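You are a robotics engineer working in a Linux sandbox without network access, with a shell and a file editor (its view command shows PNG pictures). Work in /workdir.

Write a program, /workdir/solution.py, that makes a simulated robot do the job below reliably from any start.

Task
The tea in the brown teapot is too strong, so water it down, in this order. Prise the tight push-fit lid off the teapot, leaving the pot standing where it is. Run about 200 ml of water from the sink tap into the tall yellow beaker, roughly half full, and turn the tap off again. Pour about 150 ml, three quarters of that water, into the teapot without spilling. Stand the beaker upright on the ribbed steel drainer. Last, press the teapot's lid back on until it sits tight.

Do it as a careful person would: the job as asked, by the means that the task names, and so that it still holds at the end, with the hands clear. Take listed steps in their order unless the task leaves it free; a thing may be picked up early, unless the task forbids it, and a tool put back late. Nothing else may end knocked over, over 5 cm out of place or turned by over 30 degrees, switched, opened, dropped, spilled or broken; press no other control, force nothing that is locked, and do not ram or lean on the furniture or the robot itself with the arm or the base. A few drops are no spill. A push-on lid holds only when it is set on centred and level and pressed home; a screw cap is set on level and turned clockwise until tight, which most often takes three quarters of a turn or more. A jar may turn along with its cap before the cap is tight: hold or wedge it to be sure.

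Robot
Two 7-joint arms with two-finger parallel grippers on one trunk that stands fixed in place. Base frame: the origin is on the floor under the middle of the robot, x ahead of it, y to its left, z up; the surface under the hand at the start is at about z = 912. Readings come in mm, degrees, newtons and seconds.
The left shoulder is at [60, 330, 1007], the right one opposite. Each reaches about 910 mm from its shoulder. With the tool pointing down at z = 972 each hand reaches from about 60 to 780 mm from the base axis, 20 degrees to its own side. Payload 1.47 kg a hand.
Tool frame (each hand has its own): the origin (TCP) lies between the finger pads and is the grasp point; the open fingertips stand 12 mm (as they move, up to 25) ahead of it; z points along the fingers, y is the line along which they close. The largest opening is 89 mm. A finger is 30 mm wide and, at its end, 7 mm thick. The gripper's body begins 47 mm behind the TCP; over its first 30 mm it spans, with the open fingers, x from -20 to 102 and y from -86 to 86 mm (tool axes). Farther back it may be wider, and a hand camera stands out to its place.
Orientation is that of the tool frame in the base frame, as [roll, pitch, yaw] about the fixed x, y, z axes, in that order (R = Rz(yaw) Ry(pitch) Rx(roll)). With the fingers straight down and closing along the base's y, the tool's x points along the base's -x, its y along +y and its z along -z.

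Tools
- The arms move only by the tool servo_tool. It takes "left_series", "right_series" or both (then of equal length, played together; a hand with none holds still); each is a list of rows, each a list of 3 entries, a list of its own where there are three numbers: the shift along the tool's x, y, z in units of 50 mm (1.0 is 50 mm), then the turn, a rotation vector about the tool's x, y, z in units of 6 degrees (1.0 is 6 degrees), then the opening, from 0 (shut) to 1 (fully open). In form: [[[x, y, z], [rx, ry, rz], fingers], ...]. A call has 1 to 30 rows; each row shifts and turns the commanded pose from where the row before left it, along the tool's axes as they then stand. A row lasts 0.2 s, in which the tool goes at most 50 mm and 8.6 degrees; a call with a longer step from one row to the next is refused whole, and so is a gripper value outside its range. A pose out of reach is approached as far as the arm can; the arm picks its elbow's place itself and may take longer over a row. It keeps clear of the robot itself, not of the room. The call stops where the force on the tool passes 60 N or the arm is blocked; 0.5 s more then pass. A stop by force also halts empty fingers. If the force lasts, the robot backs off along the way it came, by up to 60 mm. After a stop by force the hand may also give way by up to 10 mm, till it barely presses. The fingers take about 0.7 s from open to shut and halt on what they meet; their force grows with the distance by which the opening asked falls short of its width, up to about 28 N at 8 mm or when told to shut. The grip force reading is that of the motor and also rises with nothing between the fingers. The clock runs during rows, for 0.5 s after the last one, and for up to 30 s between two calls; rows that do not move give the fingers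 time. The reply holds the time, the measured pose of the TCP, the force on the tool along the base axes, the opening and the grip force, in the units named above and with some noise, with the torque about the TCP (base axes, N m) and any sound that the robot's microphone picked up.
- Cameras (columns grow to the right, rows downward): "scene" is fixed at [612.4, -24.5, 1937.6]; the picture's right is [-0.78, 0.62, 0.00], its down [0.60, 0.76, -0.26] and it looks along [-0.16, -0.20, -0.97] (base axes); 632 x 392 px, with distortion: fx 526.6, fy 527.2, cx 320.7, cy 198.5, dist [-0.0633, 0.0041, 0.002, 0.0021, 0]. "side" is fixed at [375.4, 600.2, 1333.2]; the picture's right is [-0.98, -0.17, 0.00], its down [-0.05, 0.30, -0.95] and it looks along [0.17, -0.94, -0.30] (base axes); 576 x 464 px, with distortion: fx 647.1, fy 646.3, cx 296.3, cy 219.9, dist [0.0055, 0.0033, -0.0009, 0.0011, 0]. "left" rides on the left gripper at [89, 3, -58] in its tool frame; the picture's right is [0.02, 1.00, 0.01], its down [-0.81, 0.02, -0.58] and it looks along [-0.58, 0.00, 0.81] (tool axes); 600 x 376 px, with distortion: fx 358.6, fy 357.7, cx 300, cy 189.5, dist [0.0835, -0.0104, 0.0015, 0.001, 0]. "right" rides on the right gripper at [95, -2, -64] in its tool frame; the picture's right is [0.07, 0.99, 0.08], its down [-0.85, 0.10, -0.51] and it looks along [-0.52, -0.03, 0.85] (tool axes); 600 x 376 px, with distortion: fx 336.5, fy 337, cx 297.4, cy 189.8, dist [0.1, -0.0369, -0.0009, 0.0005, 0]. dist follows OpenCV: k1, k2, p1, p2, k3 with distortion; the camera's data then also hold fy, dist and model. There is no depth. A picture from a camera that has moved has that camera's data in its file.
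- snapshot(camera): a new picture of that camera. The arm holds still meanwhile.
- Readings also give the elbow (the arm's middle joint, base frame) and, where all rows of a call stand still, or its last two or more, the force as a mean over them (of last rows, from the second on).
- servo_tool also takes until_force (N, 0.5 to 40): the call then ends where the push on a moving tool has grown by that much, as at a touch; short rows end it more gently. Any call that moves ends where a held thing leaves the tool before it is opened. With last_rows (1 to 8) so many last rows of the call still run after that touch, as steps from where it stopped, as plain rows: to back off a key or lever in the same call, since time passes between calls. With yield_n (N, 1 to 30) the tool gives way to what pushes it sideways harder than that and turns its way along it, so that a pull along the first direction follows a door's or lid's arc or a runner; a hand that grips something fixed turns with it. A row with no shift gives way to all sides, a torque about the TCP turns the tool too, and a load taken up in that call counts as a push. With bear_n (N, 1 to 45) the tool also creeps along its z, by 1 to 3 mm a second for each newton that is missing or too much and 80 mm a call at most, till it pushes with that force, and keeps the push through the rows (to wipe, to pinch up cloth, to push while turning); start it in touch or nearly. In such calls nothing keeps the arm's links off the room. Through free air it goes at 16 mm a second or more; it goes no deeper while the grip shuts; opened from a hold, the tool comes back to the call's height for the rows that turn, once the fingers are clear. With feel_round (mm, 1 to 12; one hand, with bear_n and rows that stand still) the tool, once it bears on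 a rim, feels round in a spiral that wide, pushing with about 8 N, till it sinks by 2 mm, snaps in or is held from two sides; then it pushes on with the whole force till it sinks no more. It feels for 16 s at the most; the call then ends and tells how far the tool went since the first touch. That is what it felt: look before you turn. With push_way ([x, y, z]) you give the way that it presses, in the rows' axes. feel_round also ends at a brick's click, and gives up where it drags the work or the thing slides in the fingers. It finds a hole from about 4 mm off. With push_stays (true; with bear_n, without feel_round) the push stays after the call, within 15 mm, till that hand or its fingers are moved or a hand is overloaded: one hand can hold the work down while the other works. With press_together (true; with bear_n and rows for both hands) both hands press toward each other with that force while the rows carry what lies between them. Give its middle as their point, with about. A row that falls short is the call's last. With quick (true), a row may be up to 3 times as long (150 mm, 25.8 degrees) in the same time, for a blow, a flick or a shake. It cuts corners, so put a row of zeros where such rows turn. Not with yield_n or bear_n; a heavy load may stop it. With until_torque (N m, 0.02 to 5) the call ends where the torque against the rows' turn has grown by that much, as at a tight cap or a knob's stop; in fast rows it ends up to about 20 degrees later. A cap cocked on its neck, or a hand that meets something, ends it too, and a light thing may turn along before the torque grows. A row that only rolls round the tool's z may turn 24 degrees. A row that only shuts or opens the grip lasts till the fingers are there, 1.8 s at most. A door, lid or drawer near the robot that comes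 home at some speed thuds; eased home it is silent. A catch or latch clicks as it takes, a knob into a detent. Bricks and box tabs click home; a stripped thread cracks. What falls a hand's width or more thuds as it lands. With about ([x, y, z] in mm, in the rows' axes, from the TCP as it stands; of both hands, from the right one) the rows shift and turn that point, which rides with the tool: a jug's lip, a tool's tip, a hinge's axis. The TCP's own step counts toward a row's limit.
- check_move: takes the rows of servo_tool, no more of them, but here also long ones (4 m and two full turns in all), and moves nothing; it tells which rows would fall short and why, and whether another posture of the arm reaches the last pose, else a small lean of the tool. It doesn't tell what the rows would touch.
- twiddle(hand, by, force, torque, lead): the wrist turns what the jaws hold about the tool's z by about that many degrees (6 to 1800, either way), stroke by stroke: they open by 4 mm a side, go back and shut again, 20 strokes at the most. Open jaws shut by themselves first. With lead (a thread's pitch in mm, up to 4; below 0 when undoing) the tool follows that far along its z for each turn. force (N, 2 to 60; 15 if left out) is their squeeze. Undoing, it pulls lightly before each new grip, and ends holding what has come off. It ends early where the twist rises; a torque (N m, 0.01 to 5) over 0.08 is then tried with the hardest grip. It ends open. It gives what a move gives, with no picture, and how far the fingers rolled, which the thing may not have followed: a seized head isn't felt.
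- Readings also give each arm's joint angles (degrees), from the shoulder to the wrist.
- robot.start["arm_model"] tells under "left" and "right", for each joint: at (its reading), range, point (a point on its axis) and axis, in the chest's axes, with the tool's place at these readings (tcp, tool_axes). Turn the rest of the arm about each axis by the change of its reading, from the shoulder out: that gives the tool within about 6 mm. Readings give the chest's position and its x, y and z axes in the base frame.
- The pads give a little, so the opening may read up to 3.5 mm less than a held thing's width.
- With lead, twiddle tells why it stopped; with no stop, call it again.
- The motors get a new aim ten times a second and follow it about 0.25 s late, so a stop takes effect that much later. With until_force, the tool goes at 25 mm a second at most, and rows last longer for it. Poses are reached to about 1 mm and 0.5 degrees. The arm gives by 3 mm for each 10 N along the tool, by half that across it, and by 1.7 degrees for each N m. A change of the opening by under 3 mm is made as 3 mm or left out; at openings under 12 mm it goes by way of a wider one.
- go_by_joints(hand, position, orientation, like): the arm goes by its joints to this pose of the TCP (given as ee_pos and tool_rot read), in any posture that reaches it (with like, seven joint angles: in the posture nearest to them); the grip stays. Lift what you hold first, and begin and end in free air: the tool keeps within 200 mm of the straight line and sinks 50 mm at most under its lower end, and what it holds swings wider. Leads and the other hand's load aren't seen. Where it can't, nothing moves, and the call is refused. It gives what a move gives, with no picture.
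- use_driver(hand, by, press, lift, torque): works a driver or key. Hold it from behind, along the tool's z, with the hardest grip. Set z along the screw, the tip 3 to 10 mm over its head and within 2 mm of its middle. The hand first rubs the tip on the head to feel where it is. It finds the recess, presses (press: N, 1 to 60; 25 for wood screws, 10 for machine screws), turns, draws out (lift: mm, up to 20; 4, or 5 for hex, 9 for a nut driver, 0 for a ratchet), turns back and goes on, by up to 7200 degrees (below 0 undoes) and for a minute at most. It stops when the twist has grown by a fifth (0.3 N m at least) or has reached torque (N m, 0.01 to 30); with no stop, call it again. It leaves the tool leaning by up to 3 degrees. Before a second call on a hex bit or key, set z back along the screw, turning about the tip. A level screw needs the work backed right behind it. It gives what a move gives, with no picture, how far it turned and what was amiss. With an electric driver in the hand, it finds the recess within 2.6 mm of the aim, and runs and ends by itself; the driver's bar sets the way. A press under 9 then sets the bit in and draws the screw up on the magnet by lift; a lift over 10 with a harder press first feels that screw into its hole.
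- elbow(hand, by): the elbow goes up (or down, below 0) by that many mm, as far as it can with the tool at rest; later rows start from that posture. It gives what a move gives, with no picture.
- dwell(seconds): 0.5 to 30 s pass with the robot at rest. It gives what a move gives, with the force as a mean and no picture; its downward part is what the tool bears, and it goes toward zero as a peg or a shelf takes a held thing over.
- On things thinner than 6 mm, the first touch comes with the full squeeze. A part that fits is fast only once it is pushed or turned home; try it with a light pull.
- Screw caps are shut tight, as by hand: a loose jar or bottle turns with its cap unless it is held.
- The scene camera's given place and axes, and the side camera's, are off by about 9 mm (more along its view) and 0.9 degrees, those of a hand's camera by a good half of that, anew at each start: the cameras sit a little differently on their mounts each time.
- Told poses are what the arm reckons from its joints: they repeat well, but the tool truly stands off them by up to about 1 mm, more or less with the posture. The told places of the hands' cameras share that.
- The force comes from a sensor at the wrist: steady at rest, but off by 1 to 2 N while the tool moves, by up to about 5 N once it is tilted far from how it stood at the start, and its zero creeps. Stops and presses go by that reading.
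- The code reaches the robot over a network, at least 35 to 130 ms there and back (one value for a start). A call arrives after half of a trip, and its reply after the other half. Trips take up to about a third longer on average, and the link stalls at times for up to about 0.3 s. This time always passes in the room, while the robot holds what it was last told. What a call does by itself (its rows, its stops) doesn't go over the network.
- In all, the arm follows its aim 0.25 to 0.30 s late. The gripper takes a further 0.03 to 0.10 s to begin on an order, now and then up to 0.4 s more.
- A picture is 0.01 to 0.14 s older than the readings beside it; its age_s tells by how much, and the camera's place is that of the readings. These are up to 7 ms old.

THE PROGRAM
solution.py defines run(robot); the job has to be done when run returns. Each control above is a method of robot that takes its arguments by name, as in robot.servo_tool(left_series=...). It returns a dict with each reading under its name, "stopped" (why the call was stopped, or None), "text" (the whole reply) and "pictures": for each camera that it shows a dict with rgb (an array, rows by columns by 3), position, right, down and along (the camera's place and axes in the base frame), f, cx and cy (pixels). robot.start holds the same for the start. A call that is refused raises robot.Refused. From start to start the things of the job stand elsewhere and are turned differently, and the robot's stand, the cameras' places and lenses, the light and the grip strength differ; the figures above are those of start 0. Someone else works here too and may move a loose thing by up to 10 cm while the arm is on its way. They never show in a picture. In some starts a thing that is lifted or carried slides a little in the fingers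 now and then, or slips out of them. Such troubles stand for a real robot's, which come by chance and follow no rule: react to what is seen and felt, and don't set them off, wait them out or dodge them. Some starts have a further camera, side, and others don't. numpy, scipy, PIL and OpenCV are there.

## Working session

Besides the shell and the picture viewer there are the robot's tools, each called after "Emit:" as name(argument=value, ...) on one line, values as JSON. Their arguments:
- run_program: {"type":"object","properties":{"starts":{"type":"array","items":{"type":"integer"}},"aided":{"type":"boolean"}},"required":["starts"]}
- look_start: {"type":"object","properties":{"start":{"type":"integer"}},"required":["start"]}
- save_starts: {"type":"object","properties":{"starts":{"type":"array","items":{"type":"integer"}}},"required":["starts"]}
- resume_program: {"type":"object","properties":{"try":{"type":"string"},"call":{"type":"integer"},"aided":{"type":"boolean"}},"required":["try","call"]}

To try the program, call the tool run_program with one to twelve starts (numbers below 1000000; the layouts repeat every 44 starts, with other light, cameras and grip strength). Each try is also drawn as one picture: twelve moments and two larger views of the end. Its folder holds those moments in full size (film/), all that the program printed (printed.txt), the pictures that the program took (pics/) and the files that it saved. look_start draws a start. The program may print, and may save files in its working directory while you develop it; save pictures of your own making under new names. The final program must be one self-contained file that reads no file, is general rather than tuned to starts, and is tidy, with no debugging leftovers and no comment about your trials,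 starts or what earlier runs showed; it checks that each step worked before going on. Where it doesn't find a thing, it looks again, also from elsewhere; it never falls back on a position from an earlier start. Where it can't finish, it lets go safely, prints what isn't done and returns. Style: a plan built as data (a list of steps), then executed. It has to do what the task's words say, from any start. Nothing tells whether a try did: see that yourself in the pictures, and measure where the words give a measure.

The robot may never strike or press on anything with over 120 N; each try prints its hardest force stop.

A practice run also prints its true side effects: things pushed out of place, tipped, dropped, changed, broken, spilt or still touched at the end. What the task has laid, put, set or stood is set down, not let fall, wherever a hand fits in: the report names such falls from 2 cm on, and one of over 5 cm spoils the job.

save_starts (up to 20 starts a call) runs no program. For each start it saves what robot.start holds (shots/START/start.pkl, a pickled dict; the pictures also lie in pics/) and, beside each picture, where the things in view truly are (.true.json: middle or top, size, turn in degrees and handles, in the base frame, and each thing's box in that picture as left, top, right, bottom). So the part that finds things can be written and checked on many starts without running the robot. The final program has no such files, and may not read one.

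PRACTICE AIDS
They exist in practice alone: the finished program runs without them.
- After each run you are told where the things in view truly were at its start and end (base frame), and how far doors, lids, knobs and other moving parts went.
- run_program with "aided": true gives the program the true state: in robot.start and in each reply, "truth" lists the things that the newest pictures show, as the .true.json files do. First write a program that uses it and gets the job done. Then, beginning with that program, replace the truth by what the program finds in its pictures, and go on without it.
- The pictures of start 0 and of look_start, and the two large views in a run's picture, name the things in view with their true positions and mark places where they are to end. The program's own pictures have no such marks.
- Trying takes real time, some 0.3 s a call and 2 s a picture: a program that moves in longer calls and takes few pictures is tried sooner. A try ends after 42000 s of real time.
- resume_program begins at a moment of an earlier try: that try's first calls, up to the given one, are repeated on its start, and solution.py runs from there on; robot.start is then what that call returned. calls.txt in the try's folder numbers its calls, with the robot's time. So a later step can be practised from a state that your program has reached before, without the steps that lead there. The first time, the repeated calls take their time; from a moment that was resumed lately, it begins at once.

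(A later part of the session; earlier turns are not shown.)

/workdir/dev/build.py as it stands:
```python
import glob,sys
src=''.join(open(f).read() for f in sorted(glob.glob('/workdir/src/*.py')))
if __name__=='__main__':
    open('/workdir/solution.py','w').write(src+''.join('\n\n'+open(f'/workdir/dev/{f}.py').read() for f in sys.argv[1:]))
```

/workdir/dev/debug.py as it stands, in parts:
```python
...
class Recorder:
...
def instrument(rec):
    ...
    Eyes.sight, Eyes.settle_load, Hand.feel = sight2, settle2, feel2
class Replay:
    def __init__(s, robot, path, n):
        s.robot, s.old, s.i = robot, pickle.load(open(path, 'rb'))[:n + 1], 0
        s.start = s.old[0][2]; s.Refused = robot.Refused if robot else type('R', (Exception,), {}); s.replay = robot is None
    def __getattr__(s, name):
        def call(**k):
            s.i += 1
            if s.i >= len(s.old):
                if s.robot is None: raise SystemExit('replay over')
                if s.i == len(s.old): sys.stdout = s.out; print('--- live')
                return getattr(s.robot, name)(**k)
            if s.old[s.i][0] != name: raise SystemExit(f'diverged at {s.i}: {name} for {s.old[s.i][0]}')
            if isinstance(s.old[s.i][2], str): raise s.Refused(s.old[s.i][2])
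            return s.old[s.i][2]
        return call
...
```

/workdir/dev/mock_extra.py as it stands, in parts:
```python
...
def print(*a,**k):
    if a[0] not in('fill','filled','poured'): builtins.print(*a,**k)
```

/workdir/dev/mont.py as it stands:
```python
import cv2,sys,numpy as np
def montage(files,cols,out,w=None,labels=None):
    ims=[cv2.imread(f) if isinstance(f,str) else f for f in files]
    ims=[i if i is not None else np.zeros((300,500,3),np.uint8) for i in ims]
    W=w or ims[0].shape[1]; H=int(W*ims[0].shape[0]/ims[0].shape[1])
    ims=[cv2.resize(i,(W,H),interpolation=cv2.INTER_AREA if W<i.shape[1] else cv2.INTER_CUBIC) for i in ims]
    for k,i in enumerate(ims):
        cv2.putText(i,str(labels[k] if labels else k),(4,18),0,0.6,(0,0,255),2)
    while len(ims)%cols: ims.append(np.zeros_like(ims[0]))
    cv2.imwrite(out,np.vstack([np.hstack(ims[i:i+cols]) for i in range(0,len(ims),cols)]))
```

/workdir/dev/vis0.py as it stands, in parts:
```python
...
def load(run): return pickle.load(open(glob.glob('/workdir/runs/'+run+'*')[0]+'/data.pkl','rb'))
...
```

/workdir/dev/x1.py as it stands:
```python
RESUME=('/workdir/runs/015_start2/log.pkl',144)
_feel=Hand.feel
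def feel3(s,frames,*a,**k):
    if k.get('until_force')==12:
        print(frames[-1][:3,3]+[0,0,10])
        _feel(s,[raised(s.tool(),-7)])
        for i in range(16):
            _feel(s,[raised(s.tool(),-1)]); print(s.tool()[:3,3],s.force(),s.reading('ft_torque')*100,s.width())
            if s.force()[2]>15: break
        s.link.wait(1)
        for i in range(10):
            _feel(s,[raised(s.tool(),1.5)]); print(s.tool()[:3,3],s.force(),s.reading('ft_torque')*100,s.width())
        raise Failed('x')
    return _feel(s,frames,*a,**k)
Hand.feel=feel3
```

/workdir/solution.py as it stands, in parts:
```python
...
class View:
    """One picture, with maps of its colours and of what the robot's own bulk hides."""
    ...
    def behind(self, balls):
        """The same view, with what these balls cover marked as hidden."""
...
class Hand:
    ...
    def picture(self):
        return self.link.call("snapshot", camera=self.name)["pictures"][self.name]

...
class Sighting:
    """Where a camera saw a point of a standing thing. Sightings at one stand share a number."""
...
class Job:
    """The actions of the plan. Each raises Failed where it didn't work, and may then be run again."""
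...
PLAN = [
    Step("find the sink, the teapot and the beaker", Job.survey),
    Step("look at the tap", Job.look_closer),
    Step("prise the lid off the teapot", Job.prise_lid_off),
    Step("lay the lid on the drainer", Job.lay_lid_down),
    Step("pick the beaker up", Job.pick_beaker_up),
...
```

Emit:
resume_program(try="015_start2", call=144, aided=true)

```text
start 2: the program crashed; ended at 233 s after 0 calls; force stops 0; side effects: teapot/cap is still touched; picture: runs/016_start2/film.png
truly, at the start (base frame, mm): teapot middle [583.0, -207.0, 970.0], turned -5.0 degrees; yellow beaker middle [495.0, -44.0, 971.0], turned 143.0 degrees; teapot lid middle [585.0, -207.0, 1045.0], turned -5.0 degrees; dinner plate middle [565.0, -405.0, 1050.0], turned -95.0 degrees; dinner plate middle [561.0, -444.0, 1040.0], turned -95.0 degrees; steel side plate middle [558.0, -484.0, 1029.0], turned -95.0 degrees; sink tap spout middle [752.0, 18.0, 1162.0], turned to -52.0 degrees (shut 0.0, open 60.0)
truly, at the end (base frame, mm): teapot middle [582.0, -205.0, 970.0], turned -5.0 degrees; yellow beaker middle [429.0, -98.0, 971.0], turned -173.0 degrees; teapot lid middle [583.0, -202.0, 1055.0], turned -35.0 degrees; dinner plate middle [565.0, -405.0, 1050.0], turned -95.0 degrees; sink tap lever middle [787.0, -103.0, 983.0], turned to 0.0 degrees (shut 0.0, open 40.0); dinner plate middle [561.0, -444.0, 1040.0], turned -95.0 degrees; scouring pad box middle [812.0, -292.0, 979.0], turned -121.0 degrees; sink tap spout middle [752.0, 18.0, 1162.0], turned to -52.0 degrees (shut 0.0, open 60.0); steel side plate middle [558.0, -484.0, 1029.0], turned -95.0 degrees; dinner plate middle [554.0, -530.0, 1049.0], turned -95.0 degrees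; honey jar middle [935.0, -162.0, 1069.0], turned -149.0 degrees; narrow serving board middle [831.0, -458.0, 1052.0], turned -95.0 degrees; orange middle [952.0, -256.0, 1053.0]; dried mint jar middle [946.0, -357.0, 1092.0], turned -39.0 degrees; dried mint jar lid middle [946.0, -357.0, 1157.0], turned -39.0 degrees; dish rack middle [550.0, -581.0, 977.0], turned -95.0 degrees
truly, parts that move: sink tap spout turns from 0 (shut) to 60 (open) degrees: -52 at the start, -52 to -52 on the way, -52 at the end; sink tap lever turns from 0 (shut) to 40 (open) degrees: 0 at the start, 0 to 5.8 on the way, 0 at the end
Traceback (most recent call last):
  File "solution.py", line 1601, in run
    robot = Replay(robot, *RESUME); robot.out = sys.stdout; sys.stdout = io.StringIO()
  File "solution.py", line 1582, in __init__
    s.robot, s.old, s.i = robot, pickle.load(open(path, 'rb'))[:n + 1], 0
                                             ~~~~^^^^^^^^^^^^
FileNotFoundError: [Errno 2] No such file or directory: '/workdir/runs/015_start2/log.pkl'
```

```bash
cd /workdir && python - <<'EOF'
s=open('dev/debug.py').read()
a=s.index('class Replay:')
s=s[:a]+'''def pack(v): return (v.camera.name, dict(v.picture, rgb=cv2.imencode('.jpg', v.picture['rgb'], [1, 80])[1]), v.robot_balls)
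def dump_state(job):
    w = job.world; plain = lambda o: {k: copy.deepcopy(v) for k, v in vars(o).items() if v is None or isinstance(v, (np.ndarray, float, int, tuple)) or k == 'way_in'}
    return dict(job=plain(job), world=plain(w), eyes=plain(job.eyes), things=[(plain(t), t.hand and t.hand.name) for t in w.things], hands=[(plain(h), plain(h.camera)) for h in w.hands],
                sightings=[(w.things.index(s.thing), pack(s.view), plain(s)) for s in job.eyes.sightings], taps=[pack(v) for v in job.tap_views])
def load_state(job, st):
    w = job.world; H = {h.name: h for h in w.hands}
    vars(job).update(st['job']); vars(w).update(st['world']); vars(job.eyes).update(st['eyes'])
    for h, (a, b) in zip(w.hands, st['hands']): vars(h).update(a); vars(h.camera).update(b)
    for t, (a, h) in zip(w.things, st['things']):
        vars(t).update(a)
        if h: t.hand = H[h]; H[h].load = t
    unpack = lambda p: View(H[p[0]].camera, dict(p[1], rgb=cv2.imdecode(p[1]['rgb'], 1)), p[2])
    job.eyes.sightings = [Sighting(w.things[i], unpack(v), **a) for i, v, a in st['sightings']]
    job.tap_views = [unpack(p).behind(p[2]) for p in st['taps']]
RESUME = None
_run = run
def run(robot):
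    global REC, JOB
    REC = rec = Recorder(robot); instrument(rec); states = []
    if RESUME:
        import base64
        first, st = pickle.loads(base64.b64decode(RESUME)); init = Job.__init__
        def init2(s, r): init(s, r); load_state(s, st)
        Job.__init__ = init2; robot.start.setdefault('pictures', {})
    for i, step in enumerate(PLAN):
        def act(job, i=i, f=step.action):
            global JOB; JOB = job
            if RESUME and i < first and not states: return
            states.append((len(rec.log) - 1, i, f.__name__, dump_state(job))); print('==', len(rec.log) - 1, f.__name__, job.link.readings['t'])
            return f(job)
        PLAN[i] = replace(step, action=act)
    try: _run(rec)
    except Exception: traceback.print_exc(file=sys.stdout)
    finally:
        pickle.dump(states, open('states.pkl', 'wb'))
        if not getattr(robot, 'replay', False): pickle.dump(rec.log, open('log.pkl', 'wb'))
'''
open('dev/debug.py','w').write(s)
open('dev/build.py','w').write('''import glob,sys,pickle,base64
src=''.join(open(f).read() for f in sorted(glob.glob('/workdir/src/*.py')))
for a in sys.argv[1:]:
    if ':' in a:
        run,name=a.split(':'); call,i,_,st=[x for x in pickle.load(open(f'/workdir/runs/{run}/states.pkl','rb')) if name in(x[2],str(x[0]))][0]
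        src+='\\nRESUME=%r\\n'%base64.b64encode(pickle.dumps((i,st))); print('resume at call',call)
    else: src+='\\n\\n'+open(f'/workdir/dev/{a}.py').read()
open('/workdir/solution.py','w').write(src)
''')
open('dev/replay.py','w').write('''import glob,sys,pickle,os
for f in sorted(glob.glob('/workdir/src/*.py'))+['/workdir/dev/debug.py']: exec(compile(open(f).read(),f,'exec'))
class Replay:
    replay=True
    class Refused(Exception): pass
    def __init__(s, run, n=10**6):
        s.old, s.i = pickle.load(open(f'/workdir/runs/{run}/log.pkl', 'rb'))[:n + 1], 0; s.start = s.old[0][2]
    def __getattr__(s, name):
        def call(**k):
            s.i += 1
            if s.i >= len(s.old): raise SystemExit('replay over')
            if s.old[s.i][0] != name: raise SystemExit(f'diverged at {s.i}: {name} for {s.old[s.i][0]}')
            if isinstance(s.old[s.i][2], str): raise s.Refused(s.old[s.i][2])
            return s.old[s.i][2]
        return call
if __name__=='__main__':
    os.chdir('/tmp'); run(Replay(sys.argv[1]))
''')
EOF
python dev/replay.py 015_start2 | grep "==" ; cp /tmp/states.pkl runs/015_start2/; sed -i 1d dev/x1.py; python dev/build.py debug x1 015_start2:press_lid_on; ls -la solution.py runs/015_start2/*.pkl; df -h /workdir | tail -1
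cat > dev/pics.py <<'EOF'
import sys,pickle;sys.path.insert(0,'/workdir/dev')
from mont import *
log=pickle.load(open(f'/workdir/runs/{sys.argv[1]}/log.pkl','rb'))
idx=[i for i in eval(sys.argv[2]) if i<len(log) and log[i][0]=='snapshot']
montage([list(log[i][2]['pictures'].values())[0]['rgb'][...,::-1].copy() for i in idx],int(sys.argv[3]),'/tmp/a.png',int(sys.argv[4]),idx)
EOF
python dev/pics.py 015_start2 "[92,96,102,109,115,127]" 3 520
```

```text
-rw-r--r-- 1 agent agent 77037 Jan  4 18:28 solution.py
/dev/vda        252G  1.9G   80G   3% /Traceback (most recent call last):
  File "/workdir/dev/replay.py", line 17, in <module>
    os.chdir('/tmp'); run(Replay(sys.argv[1]))
                          ~~~~~~^^^^^^^^^^^^^
  File "/workdir/dev/replay.py", line 7, in __init__
    s.old, s.i = pickle.load(open(f'/workdir/runs/{run}/log.pkl', 'rb'))[:n + 1], 0; s.start = s.old[0][2]
                             ~~~~^^^^^^^^^^^^^^^^^^^^^^^^^^^^^^^^^^^^^^
FileNotFoundError: [Errno 2] No such file or directory: '/workdir/runs/015_start2/log.pkl'
cp: cannot stat '/tmp/states.pkl': No such file or directory
Traceback (most recent call last):
  File "/workdir/dev/build.py", line 5, in <module>
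    run,name=a.split(':'); call,i,_,st=[x for x in pickle.load(open(f'/workdir/runs/{run}/states.pkl','rb')) if name in(x[2],str(x[0]))][0]
                                                               ~~~~^^^^^^^^^^^^^^^^^^^^^^^^^^^^^^^^^^^^^^^^
FileNotFoundError: [Errno 2] No such file or directory: '/workdir/runs/015_start2/states.pkl'
ls: cannot access 'runs/015_start2/*.pkl': No such file or directory
Traceback (most recent call last):
  File "/workdir/dev/pics.py", line 3, in <module>
    log=pickle.load(open(f'/workdir/runs/{sys.argv[1]}/log.pkl','rb'))
                    ~~~~^^^^^^^^^^^^^^^^^^^^^^^^^^^^^^^^^^^^^^^^^^^^^
FileNotFoundError: [Errno 2] No such file or directory: '/workdir/runs/015_start2/log.pkl'
```

View /tmp/a.png

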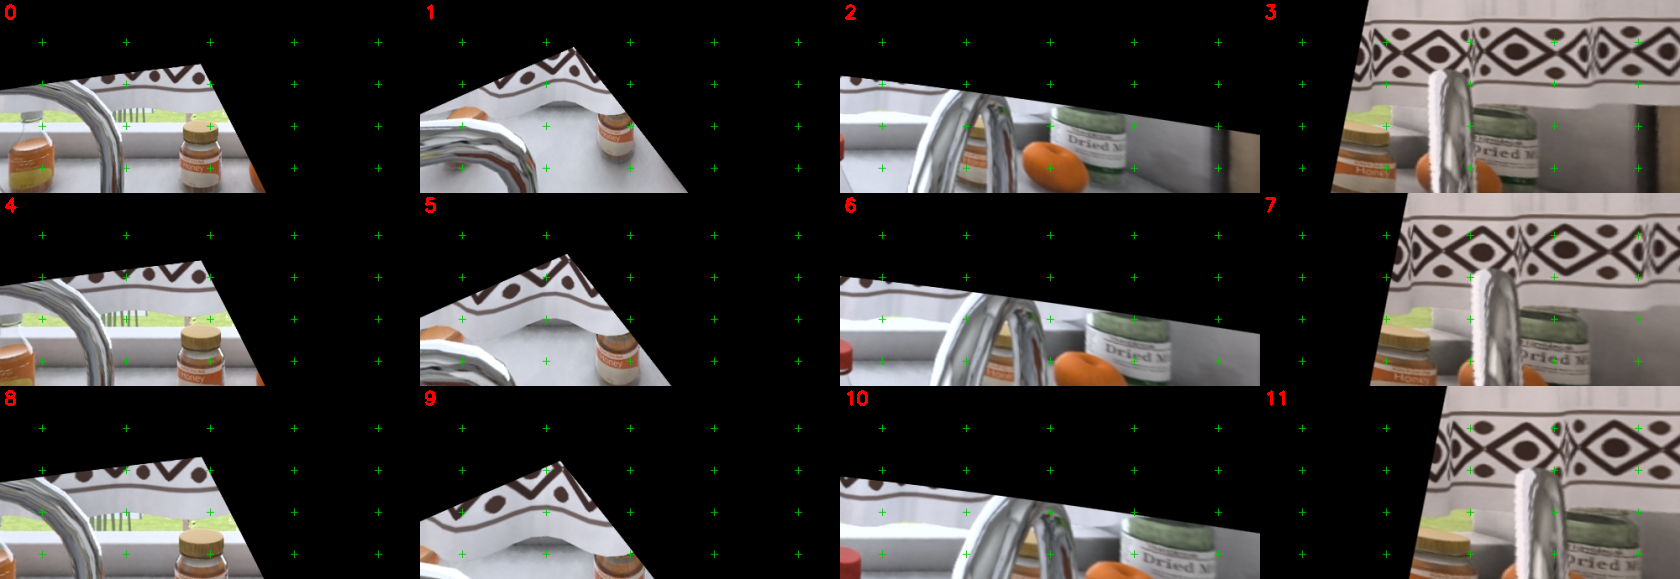

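```bash
cd /workdir; ls; wc -l src/*.py dev/*.py; ls runs; cat src/a_base.py src/b_arm.py src/c_shapes.py
```

```text
dev
pics
runs
shots
solution.py
src
start0
   115 src/a_base.py
    93 src/b_arm.py
   106 src/c_shapes.py
   101 src/d_view.py
   121 src/e_hand.py
    81 src/f_world.py
   195 src/g_plan.py
   149 src/h_find.py
   138 src/i_eyes.py
   118 src/j_strokes.py
   319 src/k_job.py
     8 dev/build.py
    78 dev/debug.py
    26 dev/e1.py
    37 dev/e2.py
    20 dev/e3.py
    21 dev/e4.py
    27 dev/e5.py
    28 dev/e6.py
    11 dev/e7.py
    24 dev/e8.py
    27 dev/e9.py
    25 dev/kin0.py
    54 dev/lib0.py
    16 dev/ls_truth.py
    90 dev/mock.py
     3 dev/mock_extra.py
    10 dev/mont.py
     5 dev/pics.py
    17 dev/replay.py
    10 dev/show.py
    15 dev/v0.py
    42 dev/vis0.py
    14 dev/x1.py
  2144 total
004_start0
005_start0
006_start0
006_start2
007_start2
008_start2
009_start2
010_start2
011_start2
012_start2
013_start2
014_start0
015_start2
016_start2
"""Water down the tea: lid off, fill the beaker at the tap, pour, beaker down, lid on.

Lengths are in mm, angles in degrees, forces in N and volumes in ml. The job is the
list PLAN at the end of this file.
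"""
import copy
import itertools
import warnings
from dataclasses import dataclass, field, replace

import cv2
import numpy as np
from scipy import ndimage
from scipy.optimize import least_squares
from scipy.spatial.transform import Rotation

HANDS = ("left", "right")
UP = np.array([0.0, 0.0, 1.0])
FULL_OPENING = 89.0


class Failed(Exception):
    """A step did not work."""


class Moved(Failed):
    """A thing is no longer where it was seen."""


class NoWay(Failed):
    """No free way was found for a move."""


class Refused(Failed):
    """The robot did not make a move as it was asked to."""


# ---------------------------------------------------------------- geometry

def turn(vector):
    return Rotation.from_rotvec(np.radians(vector)).as_matrix()


def turn_vector(matrix):
    return np.degrees(Rotation.from_matrix(matrix).as_rotvec())


def pose(place, axes=None):
    result = np.eye(4)
    result[:3, 3] = place
    if axes is not None:
        result[:3, :3] = axes
    return result


def shifted(frame, by):
    return pose(by) @ frame


def turned(frame, point, vector):
    axes = turn(vector)
    return pose(point - axes @ point, axes) @ frame


def carry(frame, points):
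    return np.asarray(points, float) @ frame[:3, :3].T + frame[:3, 3]


def length(vectors):
    return np.sqrt(np.sum(np.square(vectors), axis=-1))


def unit(vectors):
    return vectors / np.maximum(length(vectors), 1e-9)[..., None]


def heading(azimuth):
    angle = np.radians(azimuth)
    return np.stack([np.cos(angle), np.sin(angle), 0 * angle], axis=-1)


def azimuth_of(vector):
    return np.degrees(np.arctan2(vector[1], vector[0]))


def aim(azimuth, pitch, roll=0.0):
    """Tool axes with the fingers along an azimuth, pitched down, and the camera on top."""
    level = np.array([[0.0, 0, 1], [0, -1, 0], [1, 0, 0]])
    return turn(UP * azimuth) @ turn([0, pitch, 0]) @ level @ turn(UP * roll)


def trace(frames, mm=20.0, degrees=5.0):
    """Poses along straight lines through the frames, without the first."""
    result = []
    for start, end in zip(frames, frames[1:]):
        shift = end[:3, 3] - start[:3, 3]
        twist = turn_vector(start[:3, :3].T @ end[:3, :3])
        count = int(np.ceil(max(length(shift) / mm, length(twist) / degrees, 1)))
        parts = np.arange(1, count + 1) / count
        result += [pose(start[:3, 3] + part * shift, start[:3, :3] @ axes)
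                   for part, axes in zip(parts, turn(np.outer(parts, twist)))]
    return result


def beads(knots, spacing):
    """Rows spaced evenly along a polyline; columns after the third go along with it."""
    knots = np.asarray(knots, float)
    run = np.r_[0, np.cumsum(length(np.diff(knots[:, :3], axis=0)))]
    at = np.linspace(0, run[-1], int(run[-1] / spacing) + 2)
    return np.column_stack([np.interp(at, run, column) for column in knots.T])


def carry_balls(frame, balls):
    return np.column_stack([carry(frame, balls[:, :3]), balls[:, 3]])


# ---------------------------------------------------------------- the arms

# Balls that fill each link: (joints that carry it, joint at its origin, joint whose axis runs
# along it, joint whose axis is its side), then rows of (across, side, along, radius).
LINK_BALLS = [
    ((1, 1, 0, 1), [(0, 0, -170, 55), (0, 0, -90, 52), (0, -5, 0, 60)]),
    ((2, 1, 2, 1), [(0, -68, 0, 55), (0, -65, 60, 48), (0, -32, 115, 48), (0, 0, 165, 48)]),
    ((3, 3, 2, 3), [(-45, 0, -80, 46), (-22, 0, -40, 48), (0, 0, 0, 54)]),
    ((4, 3, 4, 3), [(0, 58, 0, 50), (-35, 62, 35, 45), (-68, 50, 75, 44),
                    (-77, 22, 120, 44), (-77, 0, 160, 45)]),
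    ((5, 4, 4, 5), [(0, 0, -150, 44), (0, 20, -118, 40), (0, 52, -88, 35), (0, 70, -48, 37),
                    (0, 64, 0, 45)]),
    ((6, 5, 6, 5), [(0, 0, 0, 50), (-38, 0, 0, 48), (-76, 0, 0, 47), (-42, 0, 32, 42),
                    (-76, 0, 45, 41)]),
]
PALM_BALLS = [(0, 0, -170, 41), (0, 42, -170, 14), (0, 16, -132, 40), (0, -16, -132, 40),
              (0, 22, -98, 34), (0, -22, -98, 34), (0, 28, -66, 27), (0, -28, -66, 27),
              (0, 0, -72, 27), (-42, 0, -112, 22), (-42, 0, -92, 22), (58, 0, -110, 16)]
# One finger's balls, shut and fully open.
FINGER_BALLS = np.array([
    [(8, 3, 17, 8), (-8, 3, 17, 8), (8, 6, 2, 9), (-8, 6, 2, 9), (0, 12, -20, 17),
     (0, 40, -50, 14)],
    [(8, 48, 5, 8), (-8, 48, 5, 8), (8, 51, -10, 9), (-8, 51, -10, 9), (0, 56, -34, 17),
     (0, 74, -66, 14)]], float)


class Arm:
    """Kinematics and bulk of one arm, for whole batches of postures."""

    def __init__(self, model, chest, camera):
        self.zero = np.array(model["at"])
        self.low, self.high = np.array(model["range"]).T
        self.points = carry(chest, model["point"])
        self.axes = unit(np.array(model["axis"]) @ chest[:3, :3].T)
        self.tool = chest @ pose(model["tcp"], turn(turn_vector(np.array(model["tool_axes"]).T)))
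        self.shoulder = self.points[0]
        self.camera = camera
        self.cross = np.array([np.cross(np.eye(3), axis) for axis in self.axes])
        outward = np.sign(self.axes[0, 2])
        carriers, balls = [], []
        for (carrier, origin, along, side), rows in LINK_BALLS:
            along, side = outward * self.axes[along], self.axes[side]
            frame = pose(self.points[origin], np.column_stack([np.cross(side, along), -outward * side, along]))
            balls.append(carry_balls(frame, np.array(rows, float)))
            carriers += [carrier] * len(rows)
        self.link_balls, self.carriers = np.vstack(balls), np.array(carriers)

    def motions(self, joints):
        """How each link has moved from the model's posture: (postures, 8, 4, 4)."""
        angle = np.radians(joints - self.zero)[..., None, None]
        step = np.tile(np.eye(4), (len(joints), 7, 1, 1))
        step[..., :3, :3] += np.sin(angle) * self.cross + (1 - np.cos(angle)) * (self.cross @ self.cross)
        step[..., :3, 3] = self.points - (step[..., :3, :3] @ self.points[..., None])[..., 0]
        chain = np.tile(np.eye(4), (len(joints), 8, 1, 1))
        for joint in range(7):
            chain[:, joint + 1] = chain[:, joint] @ step[:, joint]
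        return chain

    def tools(self, joints):
        return self.motions(joints)[:, 7] @ self.tool

    def approach(self, joints, goals, rounds):
        """Move toward the goal poses by the least joint motion, as the servo does."""
        for _ in range(rounds):
            chain = self.motions(joints)
            tool = chain[:, 7] @ self.tool
            axes = (chain[:, :7, :3, :3] @ self.axes[..., None])[..., 0]
            points = (chain[:, :7, :3, :3] @ self.points[..., None])[..., 0] + chain[:, :7, :3, 3]
            rates = np.concatenate([np.cross(axes, tool[:, None, :3, 3] - points) / 1000, axes], axis=2)
            twist = turn_vector(goals[:, :3, :3] @ tool[:, :3, :3].transpose(0, 2, 1))
            error = np.hstack([(goals[:, :3, 3] - tool[:, :3, 3]) / 1000, np.radians(twist)])
            square = rates.transpose(0, 2, 1) @ rates + 2e-5 * np.eye(6)
            step = np.degrees(rates @ np.linalg.solve(square, error[..., None]))[..., 0]
            step /= np.maximum(np.abs(step).max(axis=1, keepdims=True) / 25, 1)
            joints = np.clip(joints + step, self.low, self.high)
        return joints, length(error) * 1000

    def hand_balls(self, opening):
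        """The gripper's balls in the tool frame; the first eight are the fingertips."""
        part = opening / FULL_OPENING
        finger = FINGER_BALLS[0] + (FINGER_BALLS[1] - FINGER_BALLS[0]) * [part, part, part ** 2, part]
        fingers = np.stack([finger, finger * [1, -1, 1, 1]], axis=1).reshape(-1, 4)
        return np.vstack([fingers, PALM_BALLS, np.r_[self.camera + [4, 0, -14], 25]])

    def balls(self, joints, hand_balls):
        """Centres (postures, balls, 3) and radii of the links' balls, then the hand's."""
        chain = self.motions(joints)
        frames = np.concatenate([chain, chain[:, 7:] @ self.tool], axis=1)
        frames = frames[:, np.r_[self.carriers, [8] * len(hand_balls)].astype(int)]
        balls = np.vstack([self.link_balls, hand_balls])
        return np.einsum("nbij,bj->nbi", frames[..., :3, :3], balls[:, :3]) + frames[..., :3, 3], balls[:, 3]


# ---------------------------------------------------------------- the things' shapes

# Profiles are (radius, height) in a frame at the middle of the thing's foot.
POT_PROFILE = np.array([(48, 0), (74, 44), (73.4, 56), (66.6, 93), (46, 120)], float)
LID_PROFILE = np.array([(43.3, 1), (42.3, 7), (10, 14)], float)
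BEAKER_PROFILE = np.array([(30, 0), (36.9, 125)], float)
POT_HEIGHT, MOUTH_RADIUS = 120.0, 40.0
LID_SEAT_HEIGHT, LID_HEIGHT, LID_RADIUS, KNOB_HEIGHT, KNOB_WIDTH = 119.0, 34.0, 43.0, 24.0, 25.0
BEAKER_HEIGHT, BEAKER_RADIUS, BEAKER_WALL, BEAKER_FLOOR = 125.0, 36.9, 2.0, 5.0
# Tubes are rows of (x, y, z, radius). The pot's spout points along its x.
POT_SPOUT = [(75, 0, 55, 18), (98, 0, 68, 14), (116, 0, 112, 11)]
POT_HANDLE = [(-70, 0, 98, 8), (-100, 0, 100, 8), (-116, 0, 80, 8), (-112, 0, 55, 8), (-78, 0, 35, 8)]

# The sink's frame is at the tap's foot, with x toward the wall and y toward the bowl.
TAP_COLUMN = [(0, 0, 14, 20.5), (0, 0, 76, 20.5)]
TAP_RISER = [(0, 0, 92, 11.5), (0, 0, 233, 11.5)]
LEVER_HUB = [(0, -26, 54, 17), (0, -66, 54, 17)]
LEVER_ROD = [(0, -60, 75, 5.5), (0, -66, 156, 5.5)]
LEVER_PIVOT, LEVER_HANDLE, LEVER_WIDTH = np.array([0, -64.5, 54]), np.array([0, -64.5, 139]), 12.0
OUTLET = np.array([180.0, 0.0, 180.0])
TAP_NECK = [(90 - 90 * np.cos(a), 0, 233 + 90 * np.sin(a), 11.5) for a in np.linspace(0, np.pi, 19)]
TAP_NECK += [(*OUTLET + 10 * UP, 12.5)]
# Rectangles and boxes are (least x, most x, least y, most y[, least z, most z]).
BOWL = (-412, -42, 46, 477)
FREE_DRAINER = (-402, -20, -314, 8)
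DRAIN = (-196, 261, -158)
RIBS_X = np.linspace(-368, -55, 8)
KITCHEN = {
    "drainer and worktop": (-500, 300, -1500, BOWL[2], -900, 0),
    "far worktop": (-500, 300, BOWL[3], 1500, -900, 0),
    "bowl's front": (-500, BOWL[0], 0, 500, -900, 0),
    "bowl's back": (BOWL[1], 300, 0, 500, -900, 0),
    "cupboards": (-1500, 300, -1500, 1500, -900, -80),
    "dish rack": (-360, -28, -900, -316, 0, 138),
    "plates, low": (-335, -55, -900, -358, 0, 215),
    "plates, middle": (-308, -82, -900, -362, 0, 255),
    "plates, high": (-268, -122, -900, -366, 0, 280),
    "scouring pads": (8, 300, -900, -225, 0, 142),
    "washing-up liquid": (-8, 300, 128, 204, 0, 260),
    "hand wash": (-36, 300, 260, 400, 0, 260),
    "things beyond the bowl": (-480, 300, 530, 1500, 0, 260),
    "curtain": (35, 300, -1500, 1500, 262, 1500),
    "sill and wall": (65, 600, -1500, 1500, -900, 1500),
    "corner units": (-1500, 300, -1500, -850, -900, 1500),
}
# These are in the base frame: the camera's pole, and where the kitchen may be till the sink is found.
POLE = (-180, -85, -75, 45, 0, 2500)
UNSEEN_KITCHEN = [(230, 2000, -2000, 2000, 0, 1190), (620, 2000, -2000, 2000, 0, 2500)]


def ring(radius, height, count=48):
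    return radius * heading(np.arange(count) * 360 / count) + height * UP


def lathe(profile, count=48):
    return np.vstack([ring(radius, height, count) for radius, height in profile])


def hull_outline(corners, eye, count=90):
    """Points and outward normals along the outline of a convex body seen from the eye."""
    middle = corners.mean(axis=0)
    ahead = unit(middle - eye)
    plane = np.linalg.svd(ahead[None])[2][1:]
    flat = (corners - eye) @ plane.T / ((corners - eye) @ ahead)[:, None]
    order = cv2.convexHull((flat * 1000).astype(np.float32), returnPoints=False)[:, 0]
    after = np.roll(order, -1)
    run = np.r_[0, np.cumsum(length(flat[after] - flat[order]))]
    part, side = np.modf(np.interp((np.arange(count) + 0.5) / count * run[-1], run, np.arange(len(run))))
    start, end = corners[order[side.astype(int)]], corners[after[side.astype(int)]]
    points = start + part[:, None] * (end - start)
    normals = unit(np.cross(end - start, points - eye))
    return points, normals * np.sign(np.sum(normals * (points - middle), axis=1))[:, None]


def tube_outline(tube, eye):
    """Points along both edges of a tube seen from the eye, and the edges' directions."""
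    along = unit(np.gradient(tube[:, :3], axis=0))
    out = unit(np.cross(along, tube[:, :3] - eye)) * tube[:, 3:]
    return np.concatenate([tube[:, :3] + out, tube[:, :3] - out], axis=-2), np.vstack([along, along])



def ball_ring(radius, height, size, count):
    return np.column_stack([ring(radius, height, count), np.full(count, size)])


def beaker_bore(height):
    return np.interp(height, *BEAKER_PROFILE.T[::-1]) - BEAKER_WALL


def beaker_cells():
    """The middles of the cubes of 8 cubic mm that fill the beaker."""
    cells = np.mgrid[-37:38:2, -37:38:2, BEAKER_FLOOR + 1:BEAKER_HEIGHT:2].reshape(3, -1).T
    cells = cells[length(cells[:, :2]) < beaker_bore(cells[:, 2])]
    return cells + np.random.default_rng(0).uniform(-1, 1, cells.shape)


BEAKER_CELLS = beaker_cells()
# Spout and handle look alike from above, so room is left for both on either side.
POT_ARMS = np.vstack([beads(POT_SPOUT, 14), beads(POT_HANDLE, 14)])
POT_BALLS = np.vstack([(0, 0, 48, 74), ball_ring(41, 86, 27, 12), ball_ring(39, 113, 7, 20),
                       POT_ARMS, POT_ARMS * [-1, 1, 1, 1]])
LID_BALLS = np.vstack([(0, 0, 22, 13), ball_ring(35, 16, 8, 16)])
BEAKER_BALLS = np.vstack([(0, 0, 42, 33), (0, 0, 66, 34), (0, 0, 90, 35), ball_ring(21, 19, 10, 8),
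                          ball_ring(27, 116, 11, 10)])
```

```bash
cd /workdir; cat src/d_view.py src/e_hand.py src/f_world.py
```

```text
# ---------------------------------------------------------------- seeing

MOUNT_DOUBT = np.array([5, 5, 9, 0.55, 0.55, 0.55])


def nudged(frame, change):
    return frame @ pose(change[:3], turn(change[3:]))


class Camera:
    """A camera's colour cast, and how far it sits from where it is said to be."""

    def __init__(self, name, picture):
        self.name = name
        self.mount = np.zeros(6)
        pixels = picture["rgb"].reshape(-1, 3).astype(float)
        pixels = pixels[(pixels.min(axis=1) > 40) & (pixels.max(axis=1) < 240)]
        self.cast = np.median(pixels / pixels.mean(axis=1, keepdims=True), axis=0)


class View:
    """One picture, with maps of its colours and of what the robot's own bulk hides."""

    def __init__(self, camera, picture, robot_balls=np.zeros((0, 4))):
        self.camera, self.picture, self.robot_balls = camera, picture, robot_balls
        axes = np.column_stack([picture[key] for key in ("right", "down", "along")])
        self.told = pose(picture["position"], turn(turn_vector(axes)))
        self.focal = np.array([picture["f"], picture.get("fy", picture["f"])])
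        self.centre = np.array([picture["cx"], picture["cy"]])
        self.lens = np.array(picture.get("dist", np.zeros(5)), float)
        self.rgb = cv2.GaussianBlur((picture["rgb"] / camera.cast).astype(np.float32), (0, 0), 0.7)
        red, green, blue = self.rgb.transpose(2, 0, 1)
        total = red + green + blue + 30
        self.colours = {
            "brown": np.clip((red - green - np.maximum(green - blue - 0.12 * total, 0)) / total / 0.08, 0, 1),
            "yellow": np.clip((np.minimum(red, green) - blue - 1.5 * np.abs(red - green)) / total / 0.12, 0, 1),
            "dark": np.clip(3 * (0.85 - total / ndimage.maximum_filter(total, 11)), 0, 1)}
        self.paleness = (blue + 2) / (red + green + 8)
        self.slopes = np.gradient(np.log(total + 60))[::-1]
        self.open = np.ones(red.shape, np.float32)

    def frame(self, mount=None):
        return nudged(self.told, self.camera.mount if mount is None else mount)

    def eye(self):
        return self.frame()[:3, 3]

    def pixels(self, points, mount=None):
        frame = self.frame(mount)
        local = (points - frame[:3, 3]) @ frame[:3, :3]
        flat = np.clip(local[..., :2] / np.maximum(local[..., 2:], 1e-3), -4, 4)
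        x, y = flat[..., 0], flat[..., 1]
        k1, k2, p1, p2, k3 = self.lens
        r2 = np.minimum(x * x + y * y, 1.3)
        gain = 1 + r2 * (k1 + r2 * (k2 + r2 * k3))
        bent = np.stack([x * gain + 2 * p1 * x * y + p2 * (r2 + 2 * x * x),
                         y * gain + 2 * p2 * x * y + p1 * (r2 + 2 * y * y)], axis=-1)
        return bent * self.focal + self.centre

    def rays(self, pixels):
        flat = cv2.undistortPoints(((pixels - self.centre) / self.focal)[:, None], np.eye(3), self.lens)[:, 0]
        return unit(np.column_stack([flat, np.ones(len(flat))])) @ self.frame()[:3, :3].T

    def sample(self, image, pixels):
        return ndimage.map_coordinates(image, [pixels[..., 1], pixels[..., 0]], order=1, cval=0.0)

    def behind(self, balls):
        """The same view, with what these balls cover marked as hidden."""
        view = copy.copy(self)
        view.open = self.open.copy()
        frame = self.frame()
        toward = balls[:, :3] - frame[:3, 3]
        across = unit(np.cross(toward, frame[:3, 1]))
        planes = np.stack([across, np.cross(unit(toward), across)], axis=1)
        rims = balls[:, None, :3] + ring(1.05, 0, 12)[:, :2] @ planes * balls[:, 3, None, None]
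        ahead = ((rims - frame[:3, 3]) @ frame[:3, 2]).min(axis=1) > 5
        for rim in self.pixels(rims[ahead]):
            cv2.fillConvexPoly(view.open, rim.round().astype(np.int32), 0.0)
        return view

    def edges(self, colour, points, normals, reach):
        """Where the colour ends, within reach (pixels) of each point along its normal.

        Gives the pixels, the normals in the picture, which points are in sight and which found an edge.
        """
        start = self.pixels(points)
        across = unit(self.pixels(points + 0.5 * normals) - start)
        steps = np.arange(-reach - 3, reach + 3.1, 0.5)
        lines = start[:, None] + steps[:, None] * across[:, None]
        shade = np.stack([self.sample(self.rgb[..., band], lines) for band in range(3)], axis=-1)
        slope = length(shade[:, 7:-5] - shade[:, 5:-7]) / (shade[:, 6:-6].mean(axis=-1) + 40)
        tint = self.sample(self.colours[colour], lines)
        strength = slope * np.clip(tint[:, :-12] - 1.5 * tint[:, 12:] - 0.15, 0, 0.3)
        best = strength[:, 1:-1].argmax(axis=1) + 1
        before, peak, after = (strength[np.arange(len(best)), best + side] for side in (-1, 0, 1))
        fine = np.clip((after - before) / np.maximum(2 * (2 * peak - before - after), 1e-9), -1, 1)
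        sighted = self.sample(self.open, lines).min(axis=1) > 0.5
        found = sighted & (peak > 0.008) & (peak >= np.maximum(before, after))
        return start + (steps[best + 6] + 0.5 * fine)[:, None] * across, across, sighted, found



# ---------------------------------------------------------------- working the robot

class Link:
    """The robot's controls, with the latest readings and the sounds heard so far."""

    def __init__(self, robot):
        self.robot, self.readings, self.sounds = robot, dict(robot.start), []

    def call(self, control, **arguments):
        try:
            reply = getattr(self.robot, control)(**arguments)
        except self.robot.Refused as refusal:
            raise Refused(f"{control} was refused: {refusal}") from refusal
        self.readings.update(reply)
        if reply.get("heard"):
            self.sounds.append(str(reply["heard"]))
        return reply

    def wait(self, seconds):
        return self.call("dwell", seconds=float(np.clip(seconds, 0.5, 30)))["t"]


class Hand:
    """One arm with its gripper, its camera and the thing that it holds."""

    def __init__(self, name, link):
        self.name, self.link, self.load, self.asked = name, link, None, FULL_OPENING
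        self.side = 1 if name == "left" else -1
        readings = link.readings
        picture = readings["pictures"].get(name) or self.picture()
        self.camera = Camera(name, picture)
        self.lens = np.linalg.inv(self.tool()) @ View(self.camera, picture).told
        chest = pose(readings["chest position"], np.array(readings["chest axes"]).T)
        self.arm = Arm(readings["arm_model"][name], chest, self.lens[:3, 3])

    def reading(self, what):
        return np.array(self.link.readings[f"{self.name}_{what}"], float)

    def tool(self):
        axes = Rotation.from_euler("xyz", self.reading("tool_rot"), degrees=True).as_matrix()
        return pose(self.reading("ee_pos"), axes)

    def joints(self):
        return self.reading("joint angles")

    def width(self):
        return float(self.reading("grip_width"))

    def force(self):
        return self.reading("contact_force")

    def picture(self):
        return self.link.call("snapshot", camera=self.name)["pictures"][self.name]

    def bulk(self):
        """The arm's balls as it stands."""
        centres, radii = self.arm.balls(self.joints()[None], np.zeros((0, 4)))
        gripper = carry_balls(self.tool(), self.arm.hand_balls(self.width()))
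        return np.vstack([np.column_stack([centres[0], radii]), gripper])

    def send(self, steps, **options):
        """Play steps given in the tool's frame; tells why they were stopped, if they were."""
        rows = [[(step[:3, 3] / 50).tolist(), (turn_vector(step[:3, :3]) / 6).tolist(),
                 self.asked / FULL_OPENING] for step in steps]
        for first in range(0, len(rows), 30):
            series = {f"{self.name}_series": rows[first:first + 30]}
            stopped = self.link.call("servo_tool", **series, **options)["stopped"]
            self.check_load()
            if stopped:
                return stopped
        return None

    def check_load(self):
        if self.load and self.width() < self.load.width - 12:
            lost, self.load = self.load, None
            lost.hand = lost.frame = None
            raise Failed(f"the {lost.name} slipped out of the fingers")

    def feel(self, frames, mm=40.0, degrees=7.0, **options):
        """Move through the frames; tells why the move was stopped, if it was."""
        path = [self.tool()]
        path += trace(path + list(frames), mm, degrees)
        return self.send([np.linalg.inv(a) @ b for a, b in zip(path, path[1:])], **options)

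    def glide(self, frames, mm=40.0, degrees=7.0, **options):
        """Move through the frames in free air."""
        stopped = self.feel(frames, mm, degrees, **options)
        if stopped or length((self.tool() - frames[-1])[:3, 3]) > 12:
            raise Failed(f"the {self.name} hand did not get there: {stopped or 'it fell short'}")

    def grip(self, opening):
        self.asked = opening
        self.send([np.eye(4)] * 3)

    def swing(self, joints):
        """Go to a posture by the joints."""
        goal = self.arm.tools(joints[None])[0]
        with warnings.catch_warnings():
            warnings.simplefilter("ignore")
            angles = Rotation.from_matrix(goal[:3, :3]).as_euler("xyz", degrees=True)
        reply = self.link.call("go_by_joints", hand=self.name, position=goal[:3, 3].tolist(),
                               orientation=angles.tolist(), like=joints.tolist())
        self.check_load()
        if reply["stopped"] or np.abs(self.joints() - joints).max() > 15:
            raise Refused(f"the {self.name} arm did not take the posture: {reply['stopped']}")

    def take(self, thing):
        self.grip(0.0)
        if abs(self.width() - thing.width) > 5:
            raise Failed(f"the fingers shut to {self.width():.0f} mm, so not on the {thing.name}")
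        thing.frame = np.linalg.inv(self.tool()) @ thing.frame
        thing.frame[1, 3] = 0.0
        thing.hand, thing.handled, self.load = self, True, thing

    def release(self, opening):
        if self.load:
            self.load.frame, self.load.hand = self.load.pose(), None
        self.load = None
        self.grip(opening)


# ---------------------------------------------------------------- what is known of the room

@dataclass(eq=False)
class Thing:
    """A loose thing. Its frame is in the tool's while a hand holds it, and None while it is lost."""
    name: str
    colour: str
    profile: np.ndarray
    balls: np.ndarray
    width: float = 0.0
    frame: np.ndarray = None
    hand: Hand = None
    handled: bool = False

    def pose(self):
        return self.hand.tool() @ self.frame if self.hand else self.frame

    def foot(self):
        return self.pose()[:3, 3]

    def outlines(self, frame, eye):
        """Rows of (colour within, points, outward normals) for the edges that show from the eye."""
        return [(self.colour, *hull_outline(carry(frame, lathe(self.profile)), eye))]

    def bulk(self):
        return np.zeros((0, 4)) if self.frame is None else carry_balls(self.pose(), self.balls)


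class Teapot(Thing):
    covered = True

    def outlines(self, frame, eye):
        """Glaze seen at a slant mirrors the steel, so only its crisp edges count, and the open mouth."""
        (colour, points, normals), = super().outlines(frame, eye)
        heights = points[:, 2] - frame[2, 3]
        slanted = (heights < 90) & (unit(eye - points)[:, 2] > 0.82)
        crisp = (normals[:, 2] > -0.3) & (heights < 112) & ~slanted
        mouth = ("dark", carry(frame, ring(MOUTH_RADIUS, POT_HEIGHT, 60)), ring(1, 0, 60) @ frame[:3, :3].T)
        return [(colour, points[crisp], normals[crisp])] + ([] if self.covered else [mouth])


class World:
    def __init__(self, robot):
        self.link = Link(robot)
        self.hands = self.left, self.right = [Hand(name, self.link) for name in HANDS]
        self.things = self.pot, self.lid, self.beaker = (
            Teapot("teapot", "brown", POT_PROFILE, POT_BALLS),
            Thing("lid", "brown", LID_PROFILE, LID_BALLS, KNOB_WIDTH),
            Thing("beaker", "yellow", BEAKER_PROFILE, BEAKER_BALLS, 70.0))
        self.top, self.water = 912.0, 0.0
        self.sink = self.neck = None

    def other(self, hand):
        return self.right if hand is self.left else self.left

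    def boxes(self):
        """Pairs of a frame and the boxes that stand in it."""
        if self.sink is None:
            return [(np.eye(4), np.array([POLE, *UNSEEN_KITCHEN]))]
        return [(np.eye(4), np.array([POLE])), (self.sink, np.array(list(KITCHEN.values())))]

    def balls(self, without=()):
        """The tap's and the things' balls, leaving out those named."""
        parts = {thing.name: thing.bulk() for thing in self.things}
        if self.sink is not None:
            body = np.vstack([beads(tube, 14) for tube in (TAP_COLUMN, TAP_RISER, LEVER_HUB)])
            parts["tap"] = np.vstack([carry_balls(self.sink, body), carry_balls(self.neck, beads(TAP_NECK, 14))])
            parts["lever"] = carry_balls(self.sink, beads(LEVER_ROD, 10))
        return np.vstack([np.zeros((0, 4))] + [balls for name, balls in parts.items() if name not in without])

    def free_spots(self, thing, border, spacing=25):
        """Places on the drainer for the thing, each with its gap to the other things."""
        x0, x1, y0, y1 = np.array(FREE_DRAINER) + border * np.array([1, -1, 1, -1])
        grid = itertools.product(*(np.linspace(a, b, int((b - a) / spacing) + 2) for a, b in ((x0, x1), (y0, y1))), [0])
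        spots = carry(self.sink, list(grid))
        spots[:, 2] = self.top
        balls = self.balls([thing.name])
        gaps = (length(spots[:, None, :2] - balls[:, :2]) - balls[:, 3]).min(axis=1) - thing.profile[:, 0].max()
        return [(spot, gap) for spot, gap in zip(spots, gaps) if gap > 8]
```

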